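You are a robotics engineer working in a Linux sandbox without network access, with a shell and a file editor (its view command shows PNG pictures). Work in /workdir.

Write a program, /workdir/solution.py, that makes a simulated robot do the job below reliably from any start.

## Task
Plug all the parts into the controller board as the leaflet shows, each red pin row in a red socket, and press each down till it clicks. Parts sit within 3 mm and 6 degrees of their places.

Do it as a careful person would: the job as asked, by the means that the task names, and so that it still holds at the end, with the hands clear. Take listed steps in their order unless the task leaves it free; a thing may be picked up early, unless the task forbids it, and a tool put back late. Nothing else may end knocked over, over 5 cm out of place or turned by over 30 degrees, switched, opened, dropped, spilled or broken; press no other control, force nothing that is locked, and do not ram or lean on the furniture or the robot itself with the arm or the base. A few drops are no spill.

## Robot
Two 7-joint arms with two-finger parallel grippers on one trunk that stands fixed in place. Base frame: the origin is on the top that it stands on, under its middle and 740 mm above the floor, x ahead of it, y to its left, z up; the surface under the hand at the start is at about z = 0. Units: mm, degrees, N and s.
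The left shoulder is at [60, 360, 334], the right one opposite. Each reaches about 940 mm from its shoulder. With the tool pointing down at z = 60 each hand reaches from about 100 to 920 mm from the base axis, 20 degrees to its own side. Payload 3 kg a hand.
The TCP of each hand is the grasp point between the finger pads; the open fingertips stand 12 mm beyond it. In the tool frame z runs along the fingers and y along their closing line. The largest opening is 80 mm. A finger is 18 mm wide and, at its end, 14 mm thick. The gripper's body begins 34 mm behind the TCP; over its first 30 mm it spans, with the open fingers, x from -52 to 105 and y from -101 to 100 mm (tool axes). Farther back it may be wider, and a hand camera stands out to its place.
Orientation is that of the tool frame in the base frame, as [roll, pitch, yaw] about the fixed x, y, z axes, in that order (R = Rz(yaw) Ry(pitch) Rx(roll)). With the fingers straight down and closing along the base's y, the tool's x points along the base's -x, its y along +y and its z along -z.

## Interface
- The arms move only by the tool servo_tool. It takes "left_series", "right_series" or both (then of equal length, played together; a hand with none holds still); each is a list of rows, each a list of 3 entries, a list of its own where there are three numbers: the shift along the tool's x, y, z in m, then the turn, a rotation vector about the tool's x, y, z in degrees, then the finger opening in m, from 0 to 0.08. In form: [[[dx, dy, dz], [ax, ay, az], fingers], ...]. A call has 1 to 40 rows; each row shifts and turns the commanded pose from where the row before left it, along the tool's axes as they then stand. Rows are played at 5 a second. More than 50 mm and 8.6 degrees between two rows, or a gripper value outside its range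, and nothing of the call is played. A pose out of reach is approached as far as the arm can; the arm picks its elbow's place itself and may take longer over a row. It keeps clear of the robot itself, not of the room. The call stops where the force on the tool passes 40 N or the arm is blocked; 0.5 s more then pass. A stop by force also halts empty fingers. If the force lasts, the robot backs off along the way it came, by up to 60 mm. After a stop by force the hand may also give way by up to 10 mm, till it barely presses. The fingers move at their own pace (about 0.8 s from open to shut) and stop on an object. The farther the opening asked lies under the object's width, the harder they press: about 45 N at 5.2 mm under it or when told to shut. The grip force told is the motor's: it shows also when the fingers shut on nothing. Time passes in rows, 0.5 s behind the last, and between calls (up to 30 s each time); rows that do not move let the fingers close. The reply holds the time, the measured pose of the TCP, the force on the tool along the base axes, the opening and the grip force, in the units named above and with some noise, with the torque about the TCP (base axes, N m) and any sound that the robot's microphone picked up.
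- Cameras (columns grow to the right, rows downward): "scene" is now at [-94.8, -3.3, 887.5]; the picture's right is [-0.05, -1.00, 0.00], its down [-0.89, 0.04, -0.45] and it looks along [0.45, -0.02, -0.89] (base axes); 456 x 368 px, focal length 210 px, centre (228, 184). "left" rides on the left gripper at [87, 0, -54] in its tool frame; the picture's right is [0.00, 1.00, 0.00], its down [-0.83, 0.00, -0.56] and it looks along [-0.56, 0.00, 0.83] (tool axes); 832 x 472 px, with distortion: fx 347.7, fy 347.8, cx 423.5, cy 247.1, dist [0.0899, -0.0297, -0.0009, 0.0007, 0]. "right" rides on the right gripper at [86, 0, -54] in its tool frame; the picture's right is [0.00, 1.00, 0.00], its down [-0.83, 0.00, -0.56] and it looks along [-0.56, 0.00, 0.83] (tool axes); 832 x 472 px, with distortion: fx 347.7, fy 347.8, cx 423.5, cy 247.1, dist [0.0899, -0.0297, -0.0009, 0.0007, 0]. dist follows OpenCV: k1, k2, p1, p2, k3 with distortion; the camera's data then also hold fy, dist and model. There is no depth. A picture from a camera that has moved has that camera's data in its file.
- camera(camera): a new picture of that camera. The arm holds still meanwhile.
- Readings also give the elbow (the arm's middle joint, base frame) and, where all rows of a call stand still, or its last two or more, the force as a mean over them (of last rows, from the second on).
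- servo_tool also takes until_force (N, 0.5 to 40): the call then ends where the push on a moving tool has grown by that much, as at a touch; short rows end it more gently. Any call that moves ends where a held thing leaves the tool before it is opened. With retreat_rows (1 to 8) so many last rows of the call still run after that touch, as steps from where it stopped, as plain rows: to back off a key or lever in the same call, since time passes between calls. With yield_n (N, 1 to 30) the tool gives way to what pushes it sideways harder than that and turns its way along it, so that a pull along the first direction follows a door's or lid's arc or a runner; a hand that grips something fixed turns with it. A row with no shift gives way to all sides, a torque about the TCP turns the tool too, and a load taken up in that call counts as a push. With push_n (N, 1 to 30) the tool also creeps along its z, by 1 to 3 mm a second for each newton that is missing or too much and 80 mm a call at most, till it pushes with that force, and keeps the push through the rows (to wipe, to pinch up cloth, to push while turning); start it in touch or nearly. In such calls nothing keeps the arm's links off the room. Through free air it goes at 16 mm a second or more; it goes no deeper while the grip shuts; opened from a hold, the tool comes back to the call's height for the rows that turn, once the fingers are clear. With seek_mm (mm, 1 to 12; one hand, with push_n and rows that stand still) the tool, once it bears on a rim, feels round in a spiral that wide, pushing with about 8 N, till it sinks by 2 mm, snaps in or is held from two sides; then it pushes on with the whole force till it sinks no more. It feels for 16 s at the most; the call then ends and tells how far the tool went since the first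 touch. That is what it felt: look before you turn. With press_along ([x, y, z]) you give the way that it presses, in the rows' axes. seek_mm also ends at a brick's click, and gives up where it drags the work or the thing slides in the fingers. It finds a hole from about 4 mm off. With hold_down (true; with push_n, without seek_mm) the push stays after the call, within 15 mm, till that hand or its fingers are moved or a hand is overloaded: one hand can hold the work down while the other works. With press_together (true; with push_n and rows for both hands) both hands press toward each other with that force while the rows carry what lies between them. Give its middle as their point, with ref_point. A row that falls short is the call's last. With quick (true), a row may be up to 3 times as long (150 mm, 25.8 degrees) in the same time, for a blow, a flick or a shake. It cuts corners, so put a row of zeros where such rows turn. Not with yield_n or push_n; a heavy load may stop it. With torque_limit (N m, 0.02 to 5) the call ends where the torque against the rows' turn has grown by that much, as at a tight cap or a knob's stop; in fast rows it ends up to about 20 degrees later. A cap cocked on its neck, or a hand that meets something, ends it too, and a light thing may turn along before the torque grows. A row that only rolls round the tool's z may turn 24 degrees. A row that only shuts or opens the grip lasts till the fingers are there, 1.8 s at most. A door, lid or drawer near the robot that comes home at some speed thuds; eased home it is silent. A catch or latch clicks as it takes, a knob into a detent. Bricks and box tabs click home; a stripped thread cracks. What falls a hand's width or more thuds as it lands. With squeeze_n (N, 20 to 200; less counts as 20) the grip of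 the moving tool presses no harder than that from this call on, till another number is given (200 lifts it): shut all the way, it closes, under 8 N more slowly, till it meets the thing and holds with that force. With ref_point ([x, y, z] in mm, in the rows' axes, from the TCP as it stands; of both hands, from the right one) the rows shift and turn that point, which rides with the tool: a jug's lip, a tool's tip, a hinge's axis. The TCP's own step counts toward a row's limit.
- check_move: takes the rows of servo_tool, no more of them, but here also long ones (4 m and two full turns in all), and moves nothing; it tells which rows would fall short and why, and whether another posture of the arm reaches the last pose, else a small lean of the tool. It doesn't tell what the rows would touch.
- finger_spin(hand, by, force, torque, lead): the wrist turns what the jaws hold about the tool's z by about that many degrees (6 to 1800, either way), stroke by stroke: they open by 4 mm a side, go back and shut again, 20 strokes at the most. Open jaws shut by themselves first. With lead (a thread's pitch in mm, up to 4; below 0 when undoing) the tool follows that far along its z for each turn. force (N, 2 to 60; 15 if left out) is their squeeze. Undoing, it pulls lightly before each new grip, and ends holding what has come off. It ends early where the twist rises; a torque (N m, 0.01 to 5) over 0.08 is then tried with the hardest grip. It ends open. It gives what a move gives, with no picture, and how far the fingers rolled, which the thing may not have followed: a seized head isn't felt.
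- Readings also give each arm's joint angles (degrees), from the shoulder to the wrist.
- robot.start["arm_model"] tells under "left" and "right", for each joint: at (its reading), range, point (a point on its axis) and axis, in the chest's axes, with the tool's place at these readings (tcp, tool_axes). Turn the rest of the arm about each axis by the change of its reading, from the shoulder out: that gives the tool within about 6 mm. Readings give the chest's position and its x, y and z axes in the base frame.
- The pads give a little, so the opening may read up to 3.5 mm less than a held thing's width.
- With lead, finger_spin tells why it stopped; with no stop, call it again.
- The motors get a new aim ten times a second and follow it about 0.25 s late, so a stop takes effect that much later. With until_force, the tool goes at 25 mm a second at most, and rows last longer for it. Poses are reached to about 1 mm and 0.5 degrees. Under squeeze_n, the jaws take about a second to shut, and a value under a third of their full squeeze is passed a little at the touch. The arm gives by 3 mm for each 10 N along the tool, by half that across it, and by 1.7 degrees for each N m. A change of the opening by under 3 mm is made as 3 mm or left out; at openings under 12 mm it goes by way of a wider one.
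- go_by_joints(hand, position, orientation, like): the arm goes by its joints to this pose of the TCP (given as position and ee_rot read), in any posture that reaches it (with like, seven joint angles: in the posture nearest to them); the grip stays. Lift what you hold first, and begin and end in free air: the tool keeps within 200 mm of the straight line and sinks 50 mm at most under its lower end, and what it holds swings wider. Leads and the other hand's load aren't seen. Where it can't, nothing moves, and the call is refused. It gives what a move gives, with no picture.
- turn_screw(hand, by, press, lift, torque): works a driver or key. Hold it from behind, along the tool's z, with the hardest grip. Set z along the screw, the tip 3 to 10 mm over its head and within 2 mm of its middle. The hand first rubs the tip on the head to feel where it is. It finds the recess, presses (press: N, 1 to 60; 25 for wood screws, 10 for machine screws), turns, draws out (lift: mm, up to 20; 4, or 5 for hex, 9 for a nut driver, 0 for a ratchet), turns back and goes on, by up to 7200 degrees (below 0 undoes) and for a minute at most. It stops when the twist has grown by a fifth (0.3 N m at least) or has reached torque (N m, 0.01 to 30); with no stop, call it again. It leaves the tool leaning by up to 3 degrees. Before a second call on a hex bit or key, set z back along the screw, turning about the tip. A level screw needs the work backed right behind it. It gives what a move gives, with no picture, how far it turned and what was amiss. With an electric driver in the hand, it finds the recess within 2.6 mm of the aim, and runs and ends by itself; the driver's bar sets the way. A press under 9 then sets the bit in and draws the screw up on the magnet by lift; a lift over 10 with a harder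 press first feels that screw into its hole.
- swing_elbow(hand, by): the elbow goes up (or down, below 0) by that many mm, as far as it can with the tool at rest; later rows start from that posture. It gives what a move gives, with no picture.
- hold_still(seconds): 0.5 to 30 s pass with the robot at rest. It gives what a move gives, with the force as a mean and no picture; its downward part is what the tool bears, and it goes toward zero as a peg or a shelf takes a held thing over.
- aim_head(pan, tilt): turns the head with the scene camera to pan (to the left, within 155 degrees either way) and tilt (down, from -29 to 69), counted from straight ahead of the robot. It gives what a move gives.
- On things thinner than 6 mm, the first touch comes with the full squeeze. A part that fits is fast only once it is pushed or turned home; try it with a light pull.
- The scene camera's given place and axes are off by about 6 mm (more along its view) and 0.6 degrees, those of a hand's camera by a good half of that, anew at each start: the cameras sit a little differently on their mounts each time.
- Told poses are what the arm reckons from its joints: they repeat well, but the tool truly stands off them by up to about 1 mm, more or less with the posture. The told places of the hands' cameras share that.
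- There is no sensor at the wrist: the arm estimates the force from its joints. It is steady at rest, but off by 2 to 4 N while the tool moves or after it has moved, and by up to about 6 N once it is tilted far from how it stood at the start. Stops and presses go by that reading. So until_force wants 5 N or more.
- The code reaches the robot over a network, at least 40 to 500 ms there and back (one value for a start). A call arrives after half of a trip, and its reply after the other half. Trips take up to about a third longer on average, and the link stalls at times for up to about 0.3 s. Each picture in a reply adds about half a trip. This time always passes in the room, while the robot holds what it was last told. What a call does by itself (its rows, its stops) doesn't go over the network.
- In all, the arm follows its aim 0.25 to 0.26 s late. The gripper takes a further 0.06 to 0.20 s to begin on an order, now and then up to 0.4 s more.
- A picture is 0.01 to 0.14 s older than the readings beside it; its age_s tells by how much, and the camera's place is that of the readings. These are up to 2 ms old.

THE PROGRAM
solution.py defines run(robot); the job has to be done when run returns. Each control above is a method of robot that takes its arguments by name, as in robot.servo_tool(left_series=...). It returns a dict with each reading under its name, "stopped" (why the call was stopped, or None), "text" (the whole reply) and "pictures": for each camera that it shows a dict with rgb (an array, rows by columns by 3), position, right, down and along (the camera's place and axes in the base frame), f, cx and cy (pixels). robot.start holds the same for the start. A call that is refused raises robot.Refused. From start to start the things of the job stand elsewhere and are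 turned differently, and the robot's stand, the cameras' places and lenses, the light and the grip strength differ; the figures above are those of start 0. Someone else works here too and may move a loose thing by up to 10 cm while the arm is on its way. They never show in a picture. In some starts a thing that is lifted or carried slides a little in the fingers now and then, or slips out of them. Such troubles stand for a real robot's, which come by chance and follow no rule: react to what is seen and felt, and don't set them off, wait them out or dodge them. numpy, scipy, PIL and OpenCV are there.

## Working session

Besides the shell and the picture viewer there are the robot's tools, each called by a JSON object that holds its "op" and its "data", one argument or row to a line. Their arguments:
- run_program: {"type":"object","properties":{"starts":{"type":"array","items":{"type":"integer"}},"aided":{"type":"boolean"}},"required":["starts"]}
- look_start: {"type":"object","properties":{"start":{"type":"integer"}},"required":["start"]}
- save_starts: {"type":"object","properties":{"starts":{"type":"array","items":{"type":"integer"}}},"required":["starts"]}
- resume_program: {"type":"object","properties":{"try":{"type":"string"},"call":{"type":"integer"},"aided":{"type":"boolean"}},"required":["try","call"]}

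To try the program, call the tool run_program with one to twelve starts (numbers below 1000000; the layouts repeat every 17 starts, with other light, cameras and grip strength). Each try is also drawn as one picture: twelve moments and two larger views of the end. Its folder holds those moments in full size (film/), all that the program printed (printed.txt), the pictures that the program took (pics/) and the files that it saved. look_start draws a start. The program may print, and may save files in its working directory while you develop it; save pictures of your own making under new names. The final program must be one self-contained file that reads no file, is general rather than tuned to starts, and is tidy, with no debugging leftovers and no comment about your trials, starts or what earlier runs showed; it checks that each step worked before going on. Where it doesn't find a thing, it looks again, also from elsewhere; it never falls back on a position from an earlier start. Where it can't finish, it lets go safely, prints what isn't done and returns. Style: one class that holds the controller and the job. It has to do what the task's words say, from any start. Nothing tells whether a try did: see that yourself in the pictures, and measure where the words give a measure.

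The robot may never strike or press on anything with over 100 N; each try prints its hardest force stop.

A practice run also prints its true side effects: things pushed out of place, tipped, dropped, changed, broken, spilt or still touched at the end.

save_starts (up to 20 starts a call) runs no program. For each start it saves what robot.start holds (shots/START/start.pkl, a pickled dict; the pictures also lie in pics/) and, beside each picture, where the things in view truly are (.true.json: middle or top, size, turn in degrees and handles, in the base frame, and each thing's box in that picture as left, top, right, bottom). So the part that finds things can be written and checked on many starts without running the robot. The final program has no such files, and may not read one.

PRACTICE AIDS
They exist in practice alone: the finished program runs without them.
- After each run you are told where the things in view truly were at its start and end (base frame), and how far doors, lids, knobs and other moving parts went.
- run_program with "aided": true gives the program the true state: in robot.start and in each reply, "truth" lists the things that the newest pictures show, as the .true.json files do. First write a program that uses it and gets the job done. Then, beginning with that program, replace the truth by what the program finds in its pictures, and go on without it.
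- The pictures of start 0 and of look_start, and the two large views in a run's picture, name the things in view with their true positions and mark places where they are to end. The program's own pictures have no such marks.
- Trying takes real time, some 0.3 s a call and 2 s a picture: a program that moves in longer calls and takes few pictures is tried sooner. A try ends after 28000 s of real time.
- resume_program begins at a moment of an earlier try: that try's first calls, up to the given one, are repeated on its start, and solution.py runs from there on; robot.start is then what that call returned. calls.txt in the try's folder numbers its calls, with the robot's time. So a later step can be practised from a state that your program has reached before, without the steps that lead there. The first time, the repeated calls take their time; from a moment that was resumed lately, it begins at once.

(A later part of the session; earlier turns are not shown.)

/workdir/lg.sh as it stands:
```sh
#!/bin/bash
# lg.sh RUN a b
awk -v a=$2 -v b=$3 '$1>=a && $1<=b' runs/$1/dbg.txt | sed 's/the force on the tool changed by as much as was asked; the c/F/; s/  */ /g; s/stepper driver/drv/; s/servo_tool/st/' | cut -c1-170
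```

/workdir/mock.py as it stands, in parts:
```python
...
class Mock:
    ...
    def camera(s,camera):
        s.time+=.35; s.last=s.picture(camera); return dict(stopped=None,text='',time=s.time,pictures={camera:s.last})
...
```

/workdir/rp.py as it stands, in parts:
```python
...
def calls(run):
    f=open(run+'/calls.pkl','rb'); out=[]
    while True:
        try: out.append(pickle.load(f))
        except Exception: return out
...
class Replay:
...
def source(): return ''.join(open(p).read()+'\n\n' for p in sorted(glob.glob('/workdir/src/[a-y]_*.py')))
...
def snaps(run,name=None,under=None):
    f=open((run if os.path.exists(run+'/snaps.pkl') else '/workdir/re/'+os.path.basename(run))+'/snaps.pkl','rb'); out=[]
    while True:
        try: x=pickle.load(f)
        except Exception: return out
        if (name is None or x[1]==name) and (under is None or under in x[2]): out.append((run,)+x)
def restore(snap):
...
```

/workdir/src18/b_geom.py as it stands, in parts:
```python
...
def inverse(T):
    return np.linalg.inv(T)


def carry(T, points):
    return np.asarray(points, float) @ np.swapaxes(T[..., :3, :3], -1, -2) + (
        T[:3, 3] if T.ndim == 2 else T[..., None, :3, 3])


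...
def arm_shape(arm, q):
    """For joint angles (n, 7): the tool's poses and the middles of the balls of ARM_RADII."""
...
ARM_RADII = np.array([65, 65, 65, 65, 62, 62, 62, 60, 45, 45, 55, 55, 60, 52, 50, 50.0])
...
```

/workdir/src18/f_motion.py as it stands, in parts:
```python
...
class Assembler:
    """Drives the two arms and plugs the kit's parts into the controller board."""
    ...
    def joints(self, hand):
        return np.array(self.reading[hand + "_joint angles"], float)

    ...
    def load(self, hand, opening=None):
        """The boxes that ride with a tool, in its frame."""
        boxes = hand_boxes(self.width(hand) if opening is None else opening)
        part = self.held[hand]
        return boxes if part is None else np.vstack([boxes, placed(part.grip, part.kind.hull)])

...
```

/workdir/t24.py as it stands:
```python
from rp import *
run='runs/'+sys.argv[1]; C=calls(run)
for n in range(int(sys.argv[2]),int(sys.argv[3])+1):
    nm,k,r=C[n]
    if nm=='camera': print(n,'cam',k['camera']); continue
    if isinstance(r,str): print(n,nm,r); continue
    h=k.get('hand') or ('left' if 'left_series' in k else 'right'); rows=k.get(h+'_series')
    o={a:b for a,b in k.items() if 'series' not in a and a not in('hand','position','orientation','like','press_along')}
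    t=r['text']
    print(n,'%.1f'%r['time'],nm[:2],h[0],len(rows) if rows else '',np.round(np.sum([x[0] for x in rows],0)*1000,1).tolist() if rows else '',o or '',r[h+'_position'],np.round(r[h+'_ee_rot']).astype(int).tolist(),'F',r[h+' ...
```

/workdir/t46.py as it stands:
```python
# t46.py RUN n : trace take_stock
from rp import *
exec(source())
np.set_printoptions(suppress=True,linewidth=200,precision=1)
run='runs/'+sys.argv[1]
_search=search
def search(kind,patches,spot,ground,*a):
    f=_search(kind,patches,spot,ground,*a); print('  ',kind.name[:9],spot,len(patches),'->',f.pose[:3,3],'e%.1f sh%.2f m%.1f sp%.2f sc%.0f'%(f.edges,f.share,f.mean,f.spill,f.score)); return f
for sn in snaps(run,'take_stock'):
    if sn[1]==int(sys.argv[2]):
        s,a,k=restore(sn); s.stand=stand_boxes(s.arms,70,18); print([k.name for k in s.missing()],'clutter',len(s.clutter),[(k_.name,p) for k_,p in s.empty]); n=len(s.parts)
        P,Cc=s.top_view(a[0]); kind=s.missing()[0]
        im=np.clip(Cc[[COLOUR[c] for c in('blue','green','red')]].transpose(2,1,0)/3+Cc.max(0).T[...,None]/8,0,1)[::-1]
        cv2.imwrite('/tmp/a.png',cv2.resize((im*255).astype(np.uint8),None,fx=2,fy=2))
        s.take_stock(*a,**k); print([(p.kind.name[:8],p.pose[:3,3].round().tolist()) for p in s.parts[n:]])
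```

View /tmp/a.png

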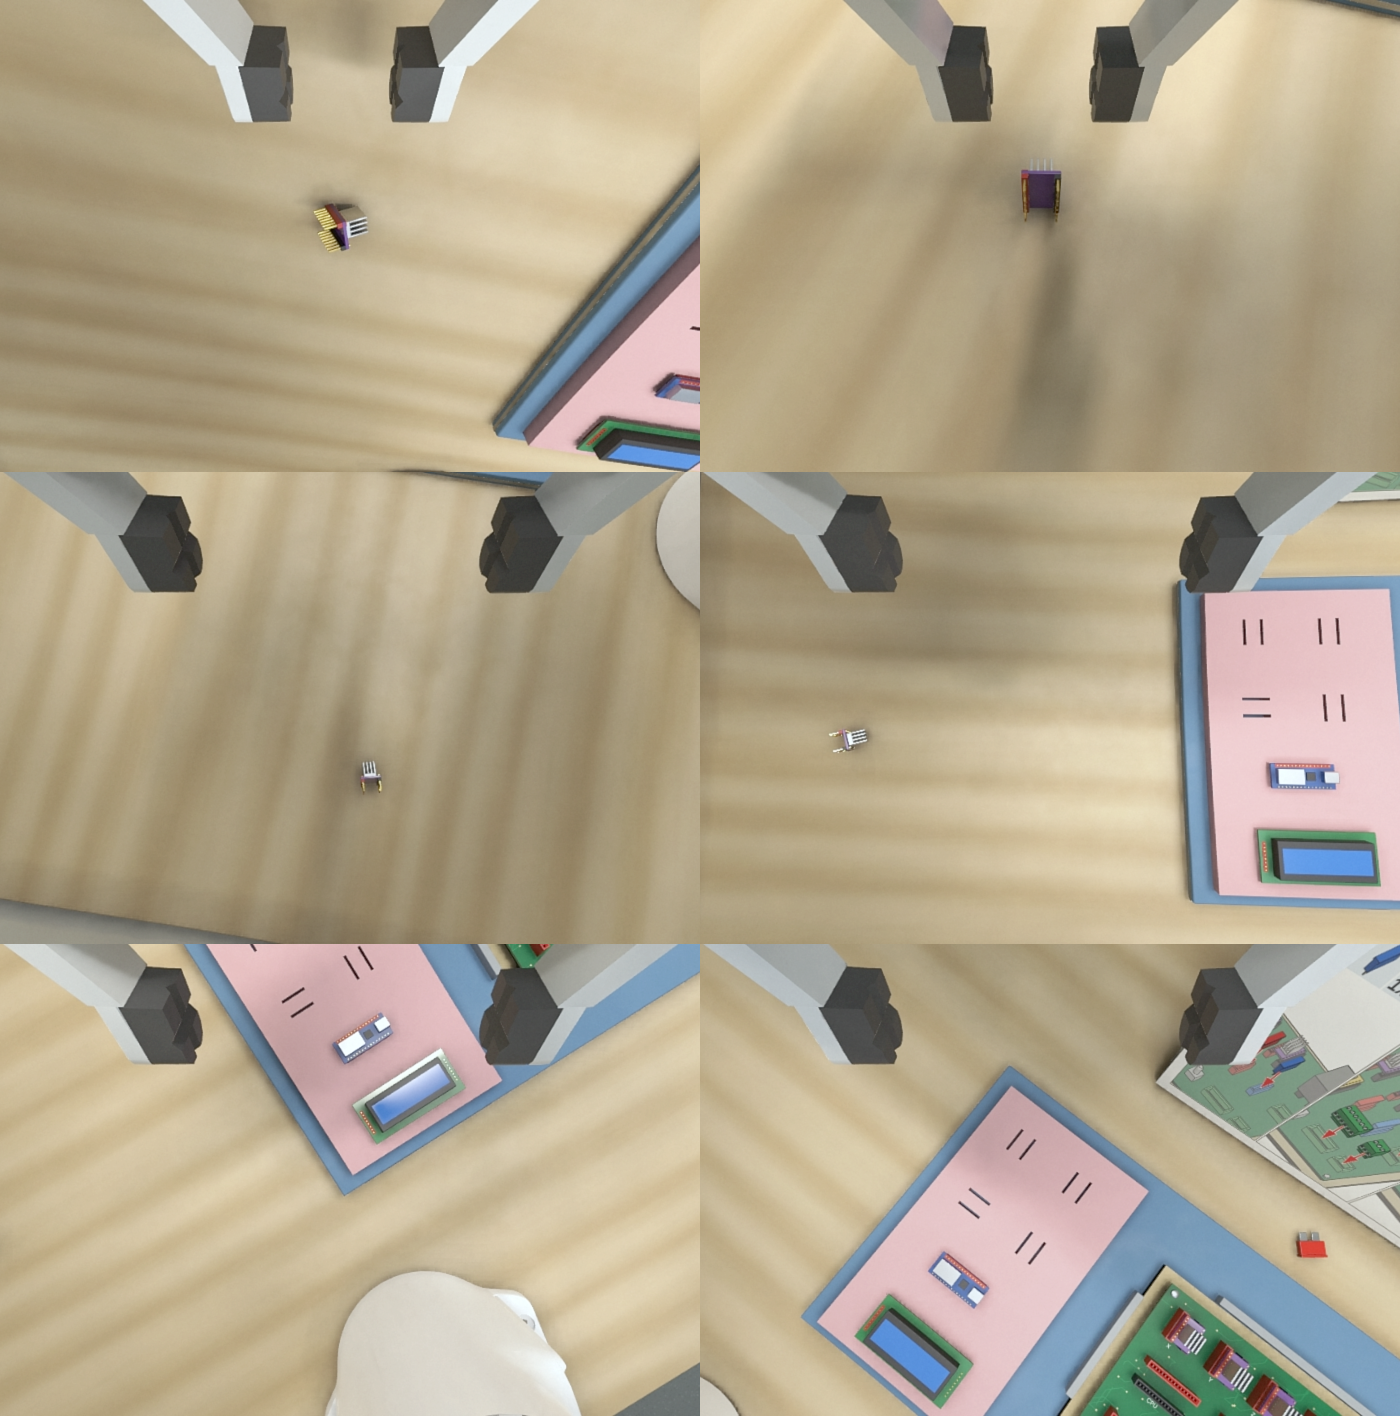

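```bash
cd /workdir && export OMP_NUM_THREADS=1 OPENBLAS_NUM_THREADS=1; for S in 54 59; do grep -E "inspect|take_stock" runs/018_start$S/dbg.txt | head -9 | cut -c1-140; done; python3 t46.py 018_start54 40 | grep -E "stepper|^\[" | cut -c1-700; cp /tmp/a.png /tmp/b.png; python3 t46.py 018_start59 40 | grep -E "stepper|^\[" | cut -c1-700
```

```text
  40   67.7  take_stock [view view view view view view] -> None (103.9)
  80  161.8     take_stock [view view view view view view] -> None (69.9)
  88  204.8    inspect stepper driver <[410.9, 140.2, 19.4] z[-0.0, -0.01, 1.0] y-90> lead328 True (2)
 163  340.6     take_stock [view view view view view view] -> None (82.7)
 170  381.8    inspect stepper driver <[353.2, 140.5, 19.3] z[-0.0, -0.01, 1.0] y-90> lead354 True (2)
 210  448.3    inspect stepper driver <[434.1, 269.0, 8.9] z[0.09, -0.96, -0.26] y96> lead281 True (2)
 257  527.2    take_stock [view view] -> None (2.7)
 264  540.2    inspect stepper driver <[386.3, -58.3, 29.9] z[-0.0, -0.0, 1.0] y-93> lead372 True (2)
 312  624.6    inspect stepper driver <[363.6, 277.5, 8.9] z[0.78, -0.57, -0.26] y143> lead270 True (2)
  40   59.9  take_stock [view view view view view view] -> None (70.2)
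  80  149.3     take_stock [view view view view view view] -> None (49.0)
  87  188.8    inspect stepper driver <[180.8, 286.6, 8.8] z[0.71, 0.66, -0.25] y44> lead216 True (2)
 147  284.8     take_stock [view view view view view view] -> None (46.3)
 153  321.0    inspect stepper driver <[448.4, 2.9, 19.0] z[0.71, 0.65, -0.26] y44> lead327 True (2)
 209  415.7    inspect stepper driver <[350.0, 342.2, 9.3] z[0.5, -0.82, -0.28] y120> lead275 True (2)
 271  498.9    inspect stepper driver <[354.9, 222.9, 27.9] z[0.68, 0.68, -0.26] y46> lead276 True (2)
 323  578.9    take_stock [view view] -> None (3.1)
 331  593.1    inspect stepper driver <[353.3, 189.7, 19.2] z[-0.0, -0.0, 1.0] y-90> lead342 True (2)
['display', 'relay', 'card reader', 'processor', 'long terminal plug', 'short terminal plug', 'short terminal plug', 'stepper driver', 'stepper driver', 'stepper driver', 'stepper driver', 'knob', 'red fuse', 'blue fuse'] clutter 0 []
   stepper d [ 438.9 -381.9    7.3] 3 -> [ 437.  -388.7    8.3] e15.5 sh0.37 m0.4 sp0.88 sc153
   stepper d [ 444.8 -195.9   17.3] 3 -> [ 447.9 -190.    20.4] e5.6 sh0.26 m1.9 sp1.86 sc921
   stepper d [302.7 178.   26.3] 3 -> [303.7 178.   19. ] e15.8 sh0.34 m1.2 sp0.73 sc452
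   stepper d [ 585.  -599.9    7.3] 1 -> [ 579.5 -588.     8.5] e1.5 sh0.28 m-0.2 sp1.57 sc-75
   stepper d [404.8 134.1  26.3] 3 -> [410.9 140.2  18.7] e28.0 sh0.43 m0.6 sp0.00 sc325
   stepper d [ 242.9 -258.    26.3] 3 -> [ 252.5 -252.    28. ] e7.6 sh0.26 m0.7 sp0.23 sc334
   stepper d [436.7 260.1   7.3] 3 -> [434.3 269.1   8.3] e35.1 sh0.69 m1.3 sp0.01 sc569
   stepper d [ 604.9 -287.9    7.3] 1 -> [ 617.3 -270.6   11.7] e1.4 sh0.63 m-0.1 sp0.00 sc-11
   stepper d [ 585.  -577.9    7.3] 1 -> [ 578.4 -571.9    8.5] e1.5 sh0.29 m0.2 sp0.73 sc42
   stepper d [ 212.9 -264.    17.3] 3 -> [ 231.3 -265.1    8.5] e0.1 sh0.10 m-3.0 sp0.53 sc-8
   stepper d [ 354.9 -284.    26.3] 3 -> [ 354.2 -280.8    0.9] e0.0 sh0.00 m1.0 sp0.27 sc0
   stepper d [ 587.  -581.9    7.3] 1 -> [ 578.4 -585.6    8.6] e1.2 sh0.26 m0.1 sp1.66 sc21
   stepper d [350.8 132.   26.3] 3 -> [353.  140.6  19.2] e25.6 sh0.43 m0.5 sp0.00 sc262
[('display', [247.0, 162.0, 17.0]), ('relay', [449.0, -203.0, 23.0]), ('long ter', [299.0, -252.0, 19.0]), ('short te', [324.0, -392.0, 6.0]), ('knob', [245.0, -252.0, 18.0]), ('red fuse', [355.0, -238.0, 20.0]), ('stepper ', [411.0, 140.0, 19.0]), ('processo', [303.0, 168.0, 19.0]), ('card rea', [437.0, -380.0, 6.0]), ('stepper ', [434.0, 269.0, 8.0]), ('short te', [211.0, -279.0, 16.0]), ('blue fus', [355.0, -282.0, 19.0]), ('stepper ', [353.0, 141.0, 19.0])]
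['display', 'relay', 'card reader', 'processor', 'long terminal plug', 'short terminal plug', 'short terminal plug', 'stepper driver', 'stepper driver', 'stepper driver', 'stepper driver', 'knob', 'red fuse', 'blue fuse'] clutter 0 []
   stepper d [184.9 289.9   7.2] 2 -> [181.  286.    8.4] e40.5 sh0.75 m1.3 sp0.00 sc568
   stepper d [ 584.8 -550.1    7.2] 1 -> [ 563.5 -544.    14.1] e1.3 sh0.37 m1.0 sp1.84 sc266
   stepper d [294.9 189.9  26.2] 3 -> [297.6 190.5  19.6] e24.3 sh0.39 m1.0 sp0.46 sc440
   stepper d [456.9   9.9  17.2] 3 -> [447.4   3.3  19.5] e38.2 sh0.62 m1.5 sp0.11 sc707
   stepper d [ 412.8 -262.1   26.2] 3 -> [ 422.9 -264.3   26. ] e12.1 sh0.30 m0.4 sp0.95 sc159
   stepper d [ 448.9 -146.1   17.2] 3 -> [ 449.2 -144.5    8.6] e10.9 sh0.25 m0.1 sp0.20 sc20
   stepper d [ 242.8 -206.1   26.2] 3 -> [ 244.3 -196.7   25.7] e11.0 sh0.31 m0.9 sp0.34 sc350
   stepper d [ 564.8 -204.1    7.2] 1 -> [ 570.2 -199.5   -9.1] e2.1 sh0.16 m2.4 sp0.89 sc442
   stepper d [ 598.8 -204.1    7.2] 1 -> [ 615.1 -199.9    8.5] e5.3 sh0.58 m1.3 sp0.71 sc273
   stepper d [ 538.8 -200.1    7.2] 1 -> [ 551.4 -196.9    8.7] e4.6 sh0.18 m0.8 sp0.58 sc297
   stepper d [354.9 331.9   7.2] 2 -> [350.4 341.6   8.9] e44.3 sh0.74 m1.8 sp0.01 sc838
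[('display', [208.0, 159.0, 13.0]), ('processo', [286.0, 189.0, 20.0]), ('relay', [416.0, -200.0, 19.0]), ('long ter', [299.0, -203.0, 19.0]), ('card rea', [415.0, -265.0, 19.0]), ('stepper ', [447.0, 3.0, 19.0]), ('stepper ', [181.0, 286.0, 8.0]), ('red fuse', [449.0, -153.0, 13.0]), ('short te', [154.0, -247.0, 6.0]), ('blue fus', [340.0, -155.0, 12.0]), ('short te', [299.0, -268.0, 19.0]), ('stepper ', [350.0, 342.0, 9.0]), ('knob', [245.0, -202.0, 18.0])]
```

```bash
cd /workdir && export OMP_NUM_THREADS=1 OPENBLAS_NUM_THREADS=1; python3 -c "
import cv2,numpy as np
cv2.imwrite('/tmp/a.png',np.vstack([cv2.imread('/tmp/b.png'),cv2.imread('/tmp/a.png')]))"; cat t6.py
```

```text
from rp import *
import multiprocessing as mp,time
exec(source()); np.set_printoptions(linewidth=200,suppress=True)
KN={'stepper driver':DRIVER,'processor module':PROCESSOR,'card reader':CARD,'display module':DISPLAY,'heater relay':RELAY,'red fuse':RED_FUSE,'blue fuse':BLUE_FUSE,'short terminal plug':SHORT_PLUG,'long terminal plug':LONG_PLUG,'menu knob':KNOB}
def one(S):
    if S<35: s,V,truth=cached(S)
    else:
        T=snaps(f'runs/017_start{S}','take_stock')
        if not T: return ''
        s,a,k=restore(T[0]); V=a[0]; truth=pickle.load(open(f'cache/{18+(S-18)%17}.pkl','rb'))['truth']
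    s.stand,s.barred=stand_boxes(s.arms,70,18),stand_boxes(s.arms,102,40)
    t0=time.time(); s.take_stock(V,True); out=[f'{S}: {len(s.parts)} parts, clutter {len(s.clutter)}, {time.time()-t0:.0f}s, missing {[k.name for k in s.missing()]}']
    for p in s.parts:
        m=middle_of(p.kind,p.pose); t=min([t for t in truth if KN.get(t['name']) is p.kind],key=lambda t:np.linalg.norm(t['centre']-m)); d=m-t['centre']
        if np.abs(d).max()>(4 if S<35 else 12): out.append(f"    {p.kind.name[:9]} {np.round(t['centre']).astype(int)} d{np.round(d)}")
    return ' '.join(out)
with mp.Pool(2) as p:
    for r in p.imap(one,[int(a) for a in sys.argv[1:]] or [*range(18,35),*range(41,53)],1): print(r,flush=True)
```

View /tmp/a.png

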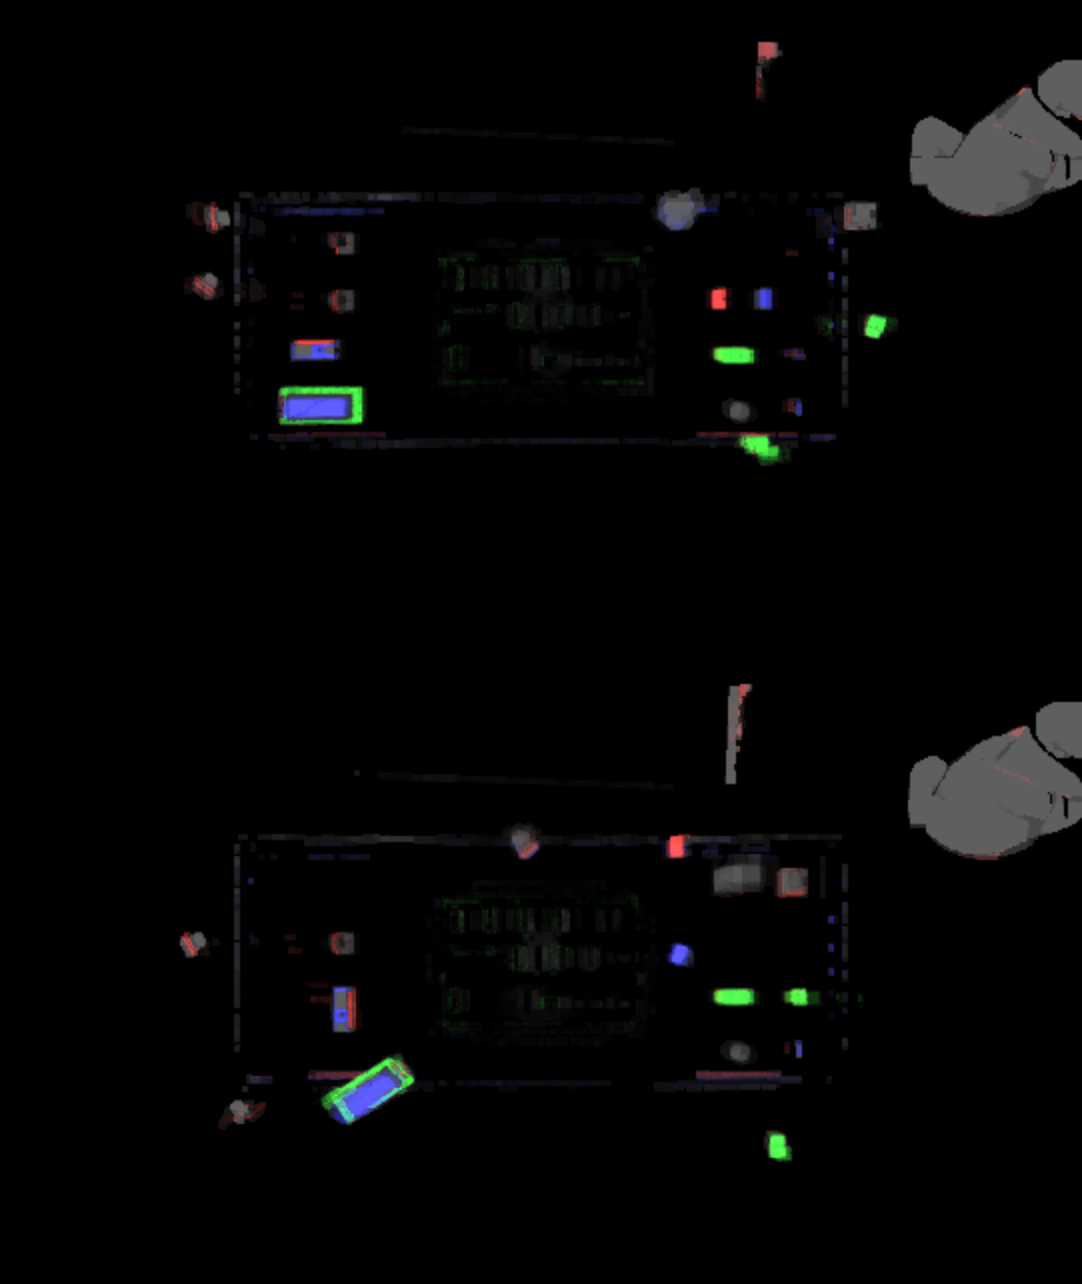

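```bash
cd /workdir && export OMP_NUM_THREADS=1 OPENBLAS_NUM_THREADS=1; ./lg.sh 018_start55 355 412 | cut -c1-150; python3 t24.py 018_start55 396 408 | cut -c1-220; cat t44.py
```

```text
 355 685.9 get_bearings -> [view view view view view view] (18.2)
 355 685.9 take_stock [view view view view view view] -> None (59.1)
 355 685.9 start_afresh -> None (77.3)
 362 728.8 inspect drv <[409.1, 148.8, 25.5] z[-0.98, 0.0, 0.18] y179> lead301 True (2)
 362 728.8 choose_grip drv left [y20/33 a94 tip[4, 0, -4] sk1 c0.8] (8)
 366 743.6 measure 1 d [0.3, -0.1, 0.2] 0.5 deg e55.7 sh0.71 m1.5 sp0.1 seen1.06 lead685
 369 749.8 reach None dz 0.0
 370 751.3 grasp left w 19.9 27.2 F [0.0, -1.3, 1.7] short [0.2, 0.1, -0.3]
 373 754.2 board? [0.1, 0.0, -0.0] sh0.55
 377 759.8 measure 1 d [-1.5, 0.1, 1.7] 0.7 deg e47.1 sh0.55 m2.1 sp0.2 seen1.19 lead1100
 381 769.0 side_view left -> [view] (0.4)
 381 769.0 measure 2 d [-0.8, 0.1, 1.0] 1.3 deg e27.8 sh0.52 m1.1 sp0.2 seen0.89 lead931
 381 769.0 choose_meeting left [y12/23 a0 tip[3, 0, 9] sk0 c0.8] (2)
 388 781.6 measure 2 d [-0.3, 0.1, -0.7] 3.3 deg e35.5 sh0.49 m-0.8 sp0.3 seen1.08 lead1096
 388 781.6 measure 1 d [0.2, 0.0, -0.1] 0.1 deg e22.6 sh0.39 m-1.5 sp0.4 seen1.03 lead1093
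 391 788.8 reach dz 0.0
 392 790.3 grasp right w 11.2 27.3 F [-0.8, 1.8, 1.7] short [0.5, 0.2, -0.1]
 398 797.1 measure 2 d [-0.1, -0.5, -0.1] 2.6 deg e30.0 sh0.51 m-1.1 sp0.3 seen0.91 lead1150
 398 797.1 hand_over left [drv 25 44] -> right (4.3)
 402 805.9 measure 1 d [0.1, 0.3, -1.8] 8.1 deg e13.6 sh0.36 m-0.7 sp0.3 seen0.90 lead1333
 404 811.2 ! go_by_joints the force on the tool passed its limit at 40 N (the readings 
 405 813.5 ! go_by_joints the arm was blocked (hand on something outside); the command 
 405 813.5 travel left [-20.2, -3.9, 32.4, 152.0, 48.3, 55.3, -95.0] -> False (0.3)
 409 823.3 side_view right -> [view] (0.8)
 409 823.3 measure 2 d [0.1, 0.1, 0.5] 5.5 deg e14.4 sh0.41 m-0.5 sp0.3 seen0.83 lead1375
 409 823.3 board [0.1, 0.2, -0.1] sh0.56
 410 826.0 DROPTEST drv [-3. 12.]
396 cam right
397 797.1 se l 1 [0, 0, 0]  [435.2, -42.3, 174.7] [143, -33, -74] F [0.8, 2.1, 0.1] w 32.9  
398 cam left
399 801.6 go l    [389.4, 430.1, 586.4] [-165, 1, -81] F [0.1, 0.5, -1.0] w 32.9  
400 804.9 go r    [376.9, 111.8, 97.9] [180, 3, -90] F [-2.0, -1.0, -0.7] w 11.2  
401 805.9 se r 1 [0, 0, 0]  [377.0, 111.6, 97.8] [180, 3, -90] F [-2.0, -1.0, -0.8] w 11.2  
402 cam right
403 809.5 go l    [388.9, 550.1, 667.0] [-165, 1, -82] F [-1.5, -0.4, -1.2] w 32.9  
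404 811.2 go l    [411.8, 531.5, 645.9] [-166, 2, -91] F [-0.7, -0.7, 0.6] w 32.9 stopped (left hand): the force on the tool passed its limit  
405 813.5 go l    [404.6, 527.0, 639.7] [-166, 2, -94] F [0.0, 0.1, 0.7] w 32.9 stopped (left hand): the arm was blocked (hand on something  
406 818.4 go l    [428.4, 189.1, 161.9] [-150, 24, 97] F [1.1, 2.6, 0.8] w 32.9  
407 819.5 se l 1 [0, 0, 0]  [428.5, 189.2, 162.2] [-150, 24, 97] F [1.0, 2.6, 0.9] w 32.9  
408 cam left
from rp import *
exec(source())
np.set_printoptions(suppress=True,linewidth=200,precision=0)
for run in sorted(glob.glob('runs/01[4-7]_*')):
    try: R=Replay(run); s=Assembler(R)
    except Exception: continue
    for n,(nm,k,r) in enumerate(R.C):
        if nm=='go_by_joints' and isinstance(r,dict) and r.get('stopped') and 'left the' not in r['stopped']:
            h=k['hand']; s.reading=r; T,B=arm_shape(s.arms[h],s.joints(h)[None]); P=corners(placed(s.tool(h),hand_boxes(s.width(h)))).reshape(-1,3); B=B[0]
            print(run[5:],n,h[0],s.tool(h)[:3,3],'hand',P.min(0),P.max(0),'balls',(B[6:]-ARM_RADII[6:,None]).min(0),(B[6:]+ARM_RADII[6:,None]).max(0),r['stopped'][22:60])
```

```bash
cd /workdir && export OMP_NUM_THREADS=1 OPENBLAS_NUM_THREADS=1; sed -i "s#runs/01\[4-7\]_\*#runs/0[12][0-9]_*#; s#for run in sorted(glob.glob('runs/0\[12\]\[0-9\]_\*')):#for run in sorted(glob.glob('runs/01[7-9]_*')+glob.glob('runs/02*')):#" t44.py; python3 t44.py | cut -c1-220; python3 - <<'E'
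from rp import *
exec(source())
np.set_printoptions(suppress=True,linewidth=200,precision=0)
run='runs/018_start55'
for sn in snaps(run,'travel'):
    if 398<=sn[1]<=405:
        s,a,k=restore(sn); print(sn[1],a,'mat',s.mat[:3,3],np.degrees(np.arctan2(s.mat[1,0],s.mat[0,0])))
C=calls(run)
for n in (402,403,404,405,406):
    if C[n][0]!='camera': print(n,C[n][1].get('like') and np.array(C[n][1]['like']),C[n][2]['left_joint angles'],C[n][2]['left_elbow'],C[n][2]['text'][:300] if n in(404,405) else '')
E
ls runs/018_start55/film | head -20
```

```text
017_start44 165 r [621. -21. 395.] hand [ 488. -108.  375.] [710.  66. 573.] balls [ 215. -294.  472.] [632.  13. 730.] the force on the tool passed its limit
017_start44 166 r [620. -56. 417.] hand [ 487. -138.  397.] [709.  34. 595.] balls [ 201. -315.  495.] [630. -14. 742.] the force on the tool passed its limit
017_start52 353 r [ 594. -295.  123.] hand [ 512. -407.   93.] [ 741. -246.  250.] balls [ 372. -513.  169.] [ 737. -286.  588.] the arm was blocked (hand on something
017_start52 355 r [ 594. -262.  106.] hand [ 511. -370.   71.] [ 743. -211.  241.] balls [ 377. -479.  153.] [ 737. -252.  577.] the arm was blocked (hand on something
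017_start52 357 r [ 597. -241.  143.] hand [ 513. -350.  106.] [ 745. -191.  281.] balls [ 363. -462.  190.] [ 738. -233.  602.] the arm was blocked (hand on something
017_start52 411 r [ 615. -292.  129.] hand [ 539. -443.   87.] [ 721. -230.  297.] balls [ 373. -522.  175.] [ 750. -295.  581.] the force on the tool passed its limit
017_start52 413 r [ 618. -282.  120.] hand [ 542. -434.   78.] [ 724. -221.  288.] balls [ 377. -512.  166.] [ 750. -286.  575.] the arm was blocked; the commanded pos
017_start52 415 r [ 608. -282.  186.] hand [ 530. -433.  144.] [ 712. -220.  355.] balls [ 345. -514.  233.] [ 737. -287.  624.] the arm was blocked (hand on something
017_start52 419 r [ 613. -221.   54.] hand [ 529. -357.   27.] [ 757. -190.  182.] balls [ 416. -476.   71.] [ 750. -277.  501.] the force on the tool passed its limit
017_start52 421 r [ 614. -218.   55.] hand [ 528. -342.   26.] [ 758. -188.  180.] balls [ 411. -461.   83.] [ 749. -252.  515.] the force on the tool passed its limit
017_start52 423 r [ 613. -218.   98.] hand [ 528. -342.   68.] [ 757. -186.  222.] balls [ 395. -461.  128.] [ 747. -250.  551.] the force on the tool passed its limit
017_start52 435 r [ 605. -287.  283.] hand [ 536. -431.  262.] [ 746. -218.  426.] balls [ 320. -505.  337.] [ 751. -265.  682.] the force on the tool passed its limit
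017_start52 437 r [ 604. -287.  282.] hand [ 536. -431.  261.] [ 745. -218.  425.] balls [ 320. -505.  337.] [ 751. -265.  682.] the arm was blocked (hand on something
017_start52 438 r [ 604. -287.  282.] hand [ 536. -431.  262.] [ 746. -218.  425.] balls [ 320. -505.  337.] [ 751. -265.  682.] the arm was blocked (hand on something
017_start52 439 r [ 605. -285.  282.] hand [ 536. -429.  261.] [ 747. -217.  424.] balls [ 320. -504.  335.] [ 751. -265.  681.] the arm was blocked; the commanded pos
018_start53 358 l [511.  58. 651.] hand [384.  18. 630.] [607. 181. 825.] balls [115.  44. 700.] [534. 366. 915.] he arm was blocked; the commanded pose
018_start55 404 l [412. 532. 646.] hand [284. 421. 627.] [505. 583. 791.] balls [-18. 327. 694.] [429. 617. 918.] he force on the tool passed its limit 
018_start55 405 l [405. 527. 640.] hand [275. 417. 620.] [498. 580. 785.] balls [-28. 327. 689.] [420. 616. 912.] he arm was blocked (hand on something 
398 ('right', array([ 53.,  24.,   3., 125.,   1.,  29., -35.])) mat [333. 140.   0.] -90.05870229906486
398 ('left', array([-12., -45.,   0., 125.,   0.,  85.,  87.])) mat [333. 140.   0.] -90.05870229906486
402 ('left', array([-20.,  -4.,  32., 152.,  48.,  55., -95.])) mat [333. 140.   0.] -90.05870229906486
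405 ('left', array([  12.,    5.,    2.,  140.,   34.,   63., -100.])) mat [333. 140.   0.] -90.05870229906486
403 [-13. -32. -11. 103.  -3.  94.  74.] [-14.1, -32.3, -11.0, 103.0, -2.6, 94.3, 73.7] [-41.1, 351.1, 644.0] 
404 [-20.  -4.  32. 152.  48.  55. -95.] [-14.7, -31.2, -8.7, 105.6, -0.6, 92.1, 65.9] [-33.9, 347.8, 647.0] time: 811.2
left_position: [411.8, 531.5, 645.9]
left_ee_rot: [-166.3, 1.8, -91.2]
left_force: [-0.7, -0.7, 0.6]
left_torque: [0.07, -0.36, 0.04]
left_width: 32.9
left_grasp_force: 0.2
left_joint angles: [-14.7, -31.2, -8.7, 105.6, -0.6, 92.1, 65.9]
left_elbow: [-33.9, 347.8, 647.0]
right_position: 
405 [-20.  -4.  32. 152.  48.  55. -95.] [-14.2, -33.2, -9.1, 108.1, -0.2, 91.3, 63.3] [-45.1, 347.1, 643.0] time: 813.5
left_position: [404.6, 527.0, 639.7]
left_ee_rot: [-165.8, 1.8, -94.1]
left_force: [0.0, 0.1, 0.7]
left_torque: [-0.03, -0.09, 0.06]
left_width: 32.9
left_grasp_force: 0.0
left_joint angles: [-14.2, -33.2, -9.1, 108.1, -0.2, 91.3, 63.3]
left_elbow: [-45.1, 347.1, 643.0]
right_position: [
406 [  12.    5.    2.  140.   34.   63. -100.] [11.6, 5.5, 1.8, 139.8, 33.8, 63.0, -99.7] [170.1, 335.1, 641.0] 
00_0s.png
01_53s.png
02_121s.png
03_193s.png
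04_302s.png
05_476s.png
06_652s.png
07_933s.png
08_1153s.png
09_1422s.png
10_1691s.png
11_2024s.png
```

```bash
cd /workdir && python3 - <<'E'
import cv2,numpy as np,glob
ims=[cv2.imread(f) for f in ['runs/018_start55/film/00_0s.png','runs/018_start55/film/06_652s.png',sorted(glob.glob('runs/018_start53/film/*'))[0],sorted(glob.glob('runs/018_start53/film/*'))[5]]]
print(ims[0].shape)
ims=[cv2.resize(i,(700,int(700*i.shape[0]/i.shape[1]))) for i in ims]
cv2.imwrite('/tmp/a.png',np.vstack([np.hstack(ims[:2]),np.hstack(ims[2:])]))
E
python3 t24.py 018_start53 355 361 | cut -c1-220; python3 - <<'E'
from rp import *
C=calls('runs/018_start53')
for n in (357,358,359): print(n,C[n][1].get('like') and np.round(C[n][1]['like']),C[n][2].get('left_joint angles'),C[n][2].get('right_joint angles'),C[n][2].get('right_position'),C[n][2]['stopped'])
C=calls('runs/018_start55')
for n in (404,405): print(C[n][2]['stopped'])
E
```

```text
(400, 640, 3)
355 557.4 go l    [468.6, -105.3, 165.7] [-150, 24, 27] F [0.2, 0.9, 1.0] w 30.7  
356 558.1 se l 1 [0, 0, 0]  [468.6, -105.2, 165.6] [-150, 24, 27] F [0.2, 1.0, 0.9] w 30.7  
357 cam left
358 561.3 go l    [511.0, 58.4, 651.0] [164, 12, 71] F [-2.7, -0.8, -3.6] w 30.7 stopped (left hand): the arm was blocked; the commanded pose 
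359 563.8 go l    [389.3, 430.4, 586.2] [166, -6, 78] F [1.2, 0.4, -0.4] w 30.7  
360 567.1 se r 7 [-1.4, 0.1, 32.8] {'until_force': 9} [379.8, -86.5, 68.9] [-179, -2, 180] F [-0.2, 0.0, 1.2] w 7.8  
361 567.9 se r 1 [0, 0, 0]  [379.7, -86.4, 69.0] [-179, -2, 180] F [-0.2, 0.1, 1.2] w 7.8  
357 None None None None None
358 [ 49. -21. -19.  90.   5.  79. -66.] [48.0, -9.0, -14.9, 87.1, 5.4, 82.8, -73.9] [45.5, 6.8, -4.6, 152.4, 1.6, 20.9, 39.4] [379.2, -85.9, 101.6] stopped (left hand): the arm was blocked; the commanded pose is now the measured one
359 [ -12.  -45.    0.  125.    0.   85. -115.] [-13.2, -45.1, 0.5, 125.1, 0.8, 85.1, -116.0] [45.6, 6.8, -4.6, 152.4, 1.6, 20.9, 39.6] [378.9, -85.6, 101.3] None
stopped (left hand): the force on the tool passed its limit at 40 N (the readings are from after the stop); the commanded pose is now the measured one
stopped (left hand): the arm was blocked (hand on something outside); the commanded pose is now the measured one
```

View /tmp/a.png

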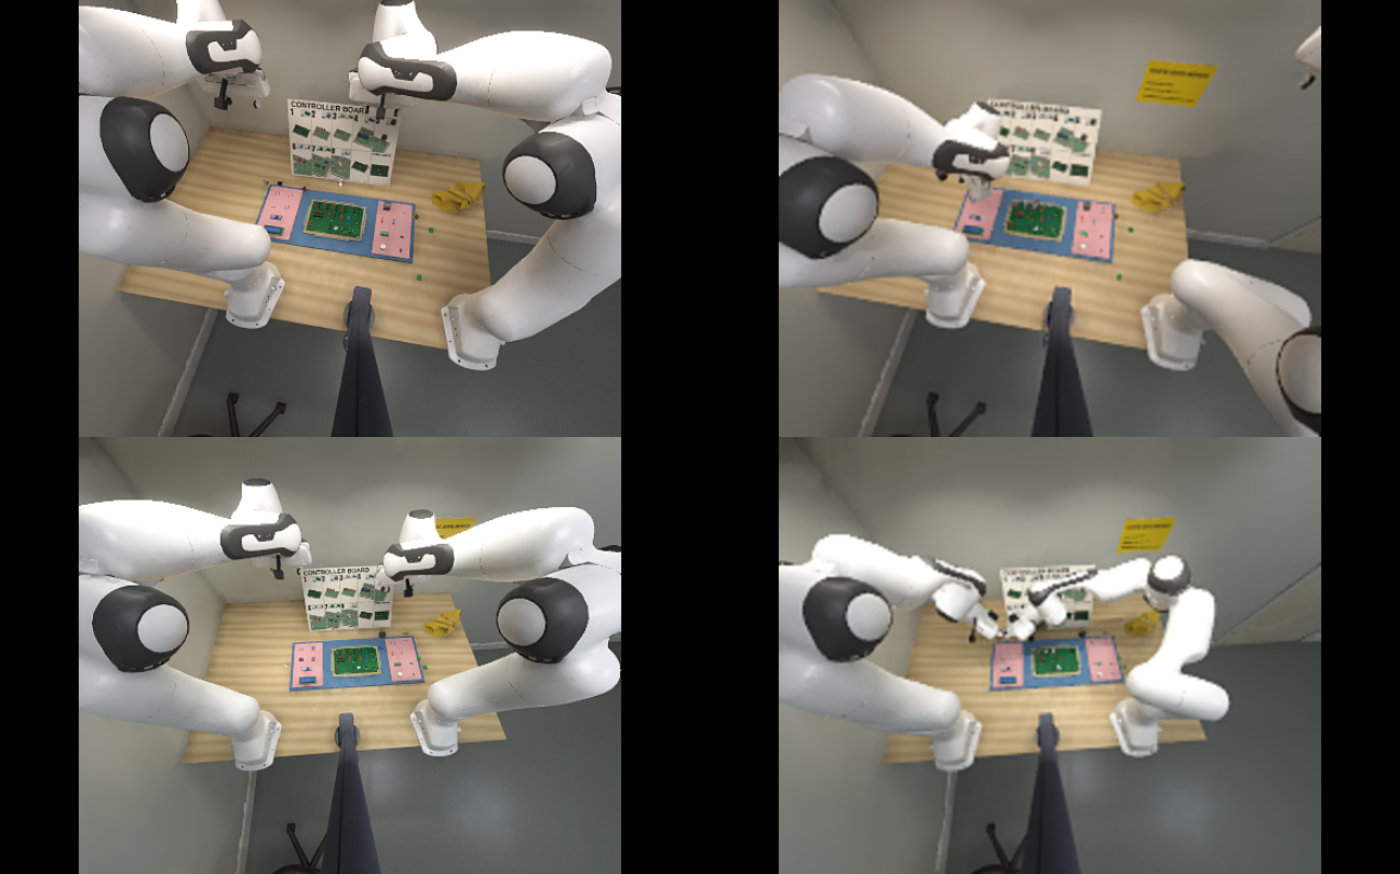

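```bash
cd /workdir && export OMP_NUM_THREADS=1 OPENBLAS_NUM_THREADS=1; cat > t52.py <<'E'
from rp import *
exec(source())
np.set_printoptions(suppress=True,linewidth=200,precision=0)
out=[]
for run in sorted(glob.glob('runs/01[7-9]_*')+glob.glob('runs/02*')):
    try: R=Replay(run); s=Assembler(R); mat=restore(snaps(run,'take_stock')[0])[0].mat
    except Exception as e: continue
    for n,(nm,k,r) in enumerate(R.C):
        if nm=='go_by_joints' and isinstance(r,dict):
            h=k['hand']; s.reading=r; T,B=arm_shape(s.arms[h],s.joints(h)[None]); B=B[0]; top=B[:,2]+ARM_RADII; j=top.argmax()
            out.append((top[j],run[-2:],n,h[0],j,B[j,:2],carry(inverse(mat),B[j])[:2],bool(r['stopped'])))
out.sort(key=lambda x:-x[0])
for o in out[:22]: print('%.0f'%o[0],*o[1:])
print(len(out),[(z,sum(o[0]>z for o in out)) for z in (760,800,820,840,860,880,900)])
E
python3 t52.py
```

```text
939 55 403 l 13 [332. 539.] [-399.   -1.] False
918 55 404 l 13 [357. 526.] [-386.   24.] True
915 53 358 l 13 [466. 122.] [-183.  133.] True
912 55 405 l 13 [348. 525.] [-385.   15.] True
898 55 176 r 13 [ 360. -179.] [319.  27.] False
866 56 108 r 13 [437.  40.] [  1. 104.] False
859 57 422 l 13 [333. 419.] [-429.   51.] False
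859 44 741 r 13 [ 332. -419.] [459.  48.] False
859 58 595 r 13 [ 334. -419.] [459.   1.] False
859 57 460 r 13 [ 333. -418.] [408.  51.] False
859 42 516 l 13 [332. 419.] [-428.   -1.] False
859 51 104 r 13 [ 333. -419.] [459.  -1.] False
859 59 1164 l 13 [331. 417.] [-427.   -2.] False
859 46 655 l 13 [332. 418.] [-378.    0.] False
859 41 443 l 13 [331. 418.] [-378.   -1.] False
859 57 787 l 13 [332. 420.] [-430.   50.] False
859 57 218 l 13 [332. 418.] [-428.   50.] False
859 57 736 l 13 [332. 419.] [-430.   50.] False
859 42 453 l 13 [333. 419.] [-428.   -1.] False
859 42 469 l 13 [333. 419.] [-428.   -1.] False
859 42 25 l 13 [333. 418.] [-428.   -1.] False
859 59 702 l 13 [333. 419.] [-429.   -0.] False
3560 [(760, np.int64(631)), (800, np.int64(614)), (820, np.int64(614)), (840, np.int64(613)), (860, np.int64(6)), (880, np.int64(5)), (900, np.int64(4))]
```

```bash
cd /workdir && ls runs | tr '\n' ' ' | cut -c1-1500; python3 - <<'E'
import cv2,numpy as np,glob
F=[f for r in ('008_start14','012_start31','017_start48') for f in glob.glob(f'runs/{r}/pics/000_scene.png')]
print(F); ims=[cv2.imread(f) for f in F]; print([i.shape for i in ims])
ims=[cv2.resize(i,(700,int(700*i.shape[0]/i.shape[1]))) for i in ims[:2]]
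cv2.imwrite('/tmp/a.png',np.hstack(ims))
E
```

```text
002_start1 003_start0 004_start0 005_start1 006_start0 006_start13 006_start16 007_start1 008_start0 008_start1 008_start12 008_start13 008_start14 008_start4 008_start8 008_start9 009_start1 009_start12 009_start8 009_start9 010_start12 010_start8 010_start9 011_start17 011_start18 011_start19 011_start20 011_start21 011_start22 011_start23 011_start24 011_start25 012_start26 012_start27 012_start28 012_start29 012_start30 012_start31 012_start32 012_start33 012_start34 013_start35 013_start36 013_start37 013_start38 013_start39 013_start40 014_start35 014_start36 014_start37 014_start38 014_start39 014_start40 015_start25 016_start25 017_start41 017_start42 017_start43 017_start44 017_start45 017_start46 017_start47 017_start48 017_start49 017_start50 017_start51 017_start52 018_start53 018_start54 018_start55 018_start56 018_start57 018_start58 018_start59 018_start60 
['runs/008_start14/pics/000_scene.png', 'runs/012_start31/pics/000_scene.png', 'runs/017_start48/pics/000_scene.png']
[(368, 456, 3), (368, 456, 3), (368, 456, 3)]
```

View /tmp/a.png

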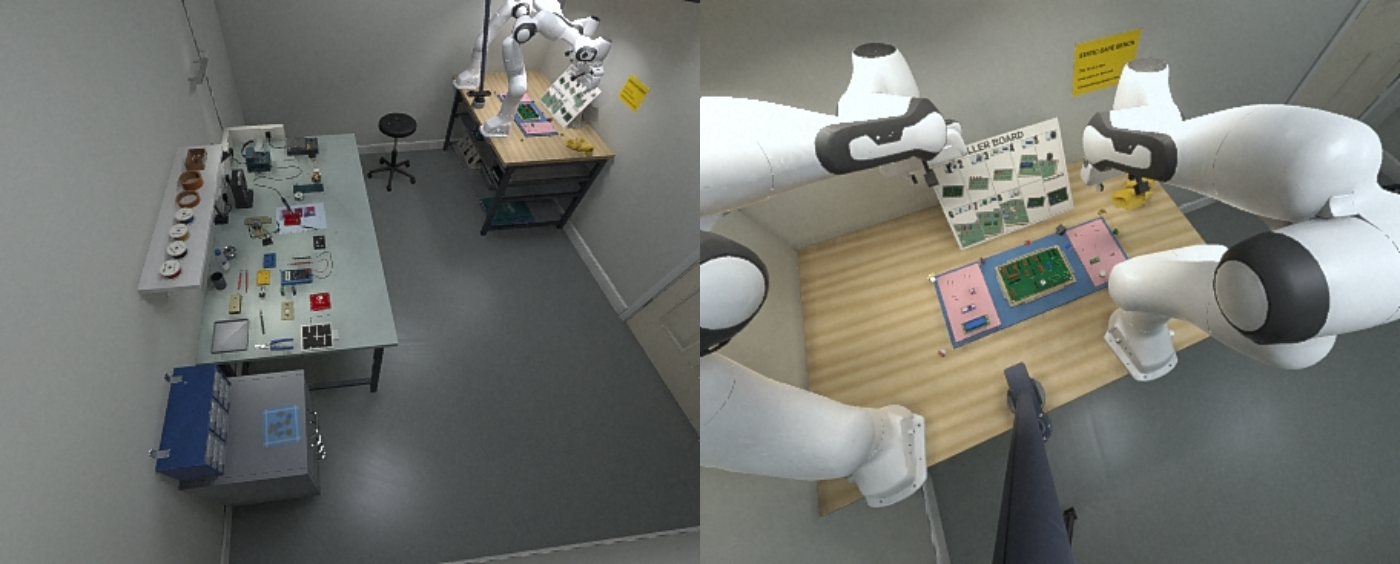

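```bash
cd /workdir && cat > solution.py <<'E'
import pickle
def run(robot):
    out=[]
    for pan,tilt in ((0,0),(45,0),(-45,0)):
        robot.aim_head(pan=pan,tilt=tilt); out.append(robot.camera(camera='scene')['pictures']['scene'])
    pickle.dump(out,open('up.pkl','wb'))
E
```

```text
(no output)
```

{"op": "run_program", "data": {
  "starts": [55],
  "aided": true
}}

```text
start 55: the program ran to its end; ended at 8 s after 6 calls; force stops 0; side effects: none; picture: runs/019_start55/film.png
truly, at the start (base frame, mm): stepper driver middle [460.0, 462.0, 9.0], turned 89.0 degrees; stepper driver middle [449.0, 295.0, 17.0], turned 89.0 degrees; stepper driver middle [467.0, 403.0, 11.0], turned 0.0 degrees; stepper driver middle [511.0, 153.0, 7.0], turned 13.0 degrees; processor module middle [303.0, 368.0, 20.0], turned -90.0 degrees; display module middle [247.0, 362.0, 22.0], turned -90.0 degrees; heater relay middle [415.0, -50.0, 28.0], turned -90.0 degrees; controller leaflet middle [622.0, 160.0, 133.0], turned -89.0 degrees; controller board middle [333.0, 140.0, 27.0], turned -90.0 degrees; controller kit board middle [333.0, 140.0, 10.0], turned -90.0 degrees
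truly, at the end (base frame, mm): stepper driver middle [460.0, 462.0, 9.0], turned 89.0 degrees; stepper driver middle [449.0, 295.0, 17.0], turned 89.0 degrees; stepper driver middle [467.0, 403.0, 11.0], turned 0.0 degrees; stepper driver middle [511.0, 153.0, 7.0], turned 13.0 degrees; controller leaflet middle [622.0, 160.0, 133.0], turned -89.0 degrees; controller kit board middle [333.0, 140.0, 10.0], turned -90.0 degrees
```

```bash
cd /workdir && python3 - <<'E'
import pickle,cv2,numpy as np
P=pickle.load(open('runs/019_start55/up.pkl','rb'))
for p in P: print({k:np.round(v,3) for k,v in p.items() if k in('position','right','down','along','f','cx','cy')})
cv2.imwrite('/tmp/a.png',np.hstack([P[i]['rgb'][...,::-1] for i in (1,0,2)]))
E
```

```text
{'position': array([-6.41e+01,  2.00e-01,  9.87e+02]), 'right': array([ 0.002, -1.   ,  0.   ]), 'down': array([-0.,  0., -1.]), 'along': array([ 1.   ,  0.002, -0.   ]), 'f': np.float64(213.7), 'cx': np.float64(228.0), 'cy': np.float64(184.0)}
{'position': array([-92.2,  67.8, 987. ]), 'right': array([ 0.707, -0.707,  0.   ]), 'down': array([-0., -0., -1.]), 'along': array([ 0.707,  0.707, -0.   ]), 'f': np.float64(213.7), 'cx': np.float64(228.0), 'cy': np.float64(184.0)}
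{'position': array([-92.3, -67.8, 987. ]), 'right': array([-0.708, -0.707,  0.   ]), 'down': array([-0.,  0., -1.]), 'along': array([ 0.707, -0.708, -0.001]), 'f': np.float64(213.7), 'cx': np.float64(228.0), 'cy': np.float64(184.0)}
```

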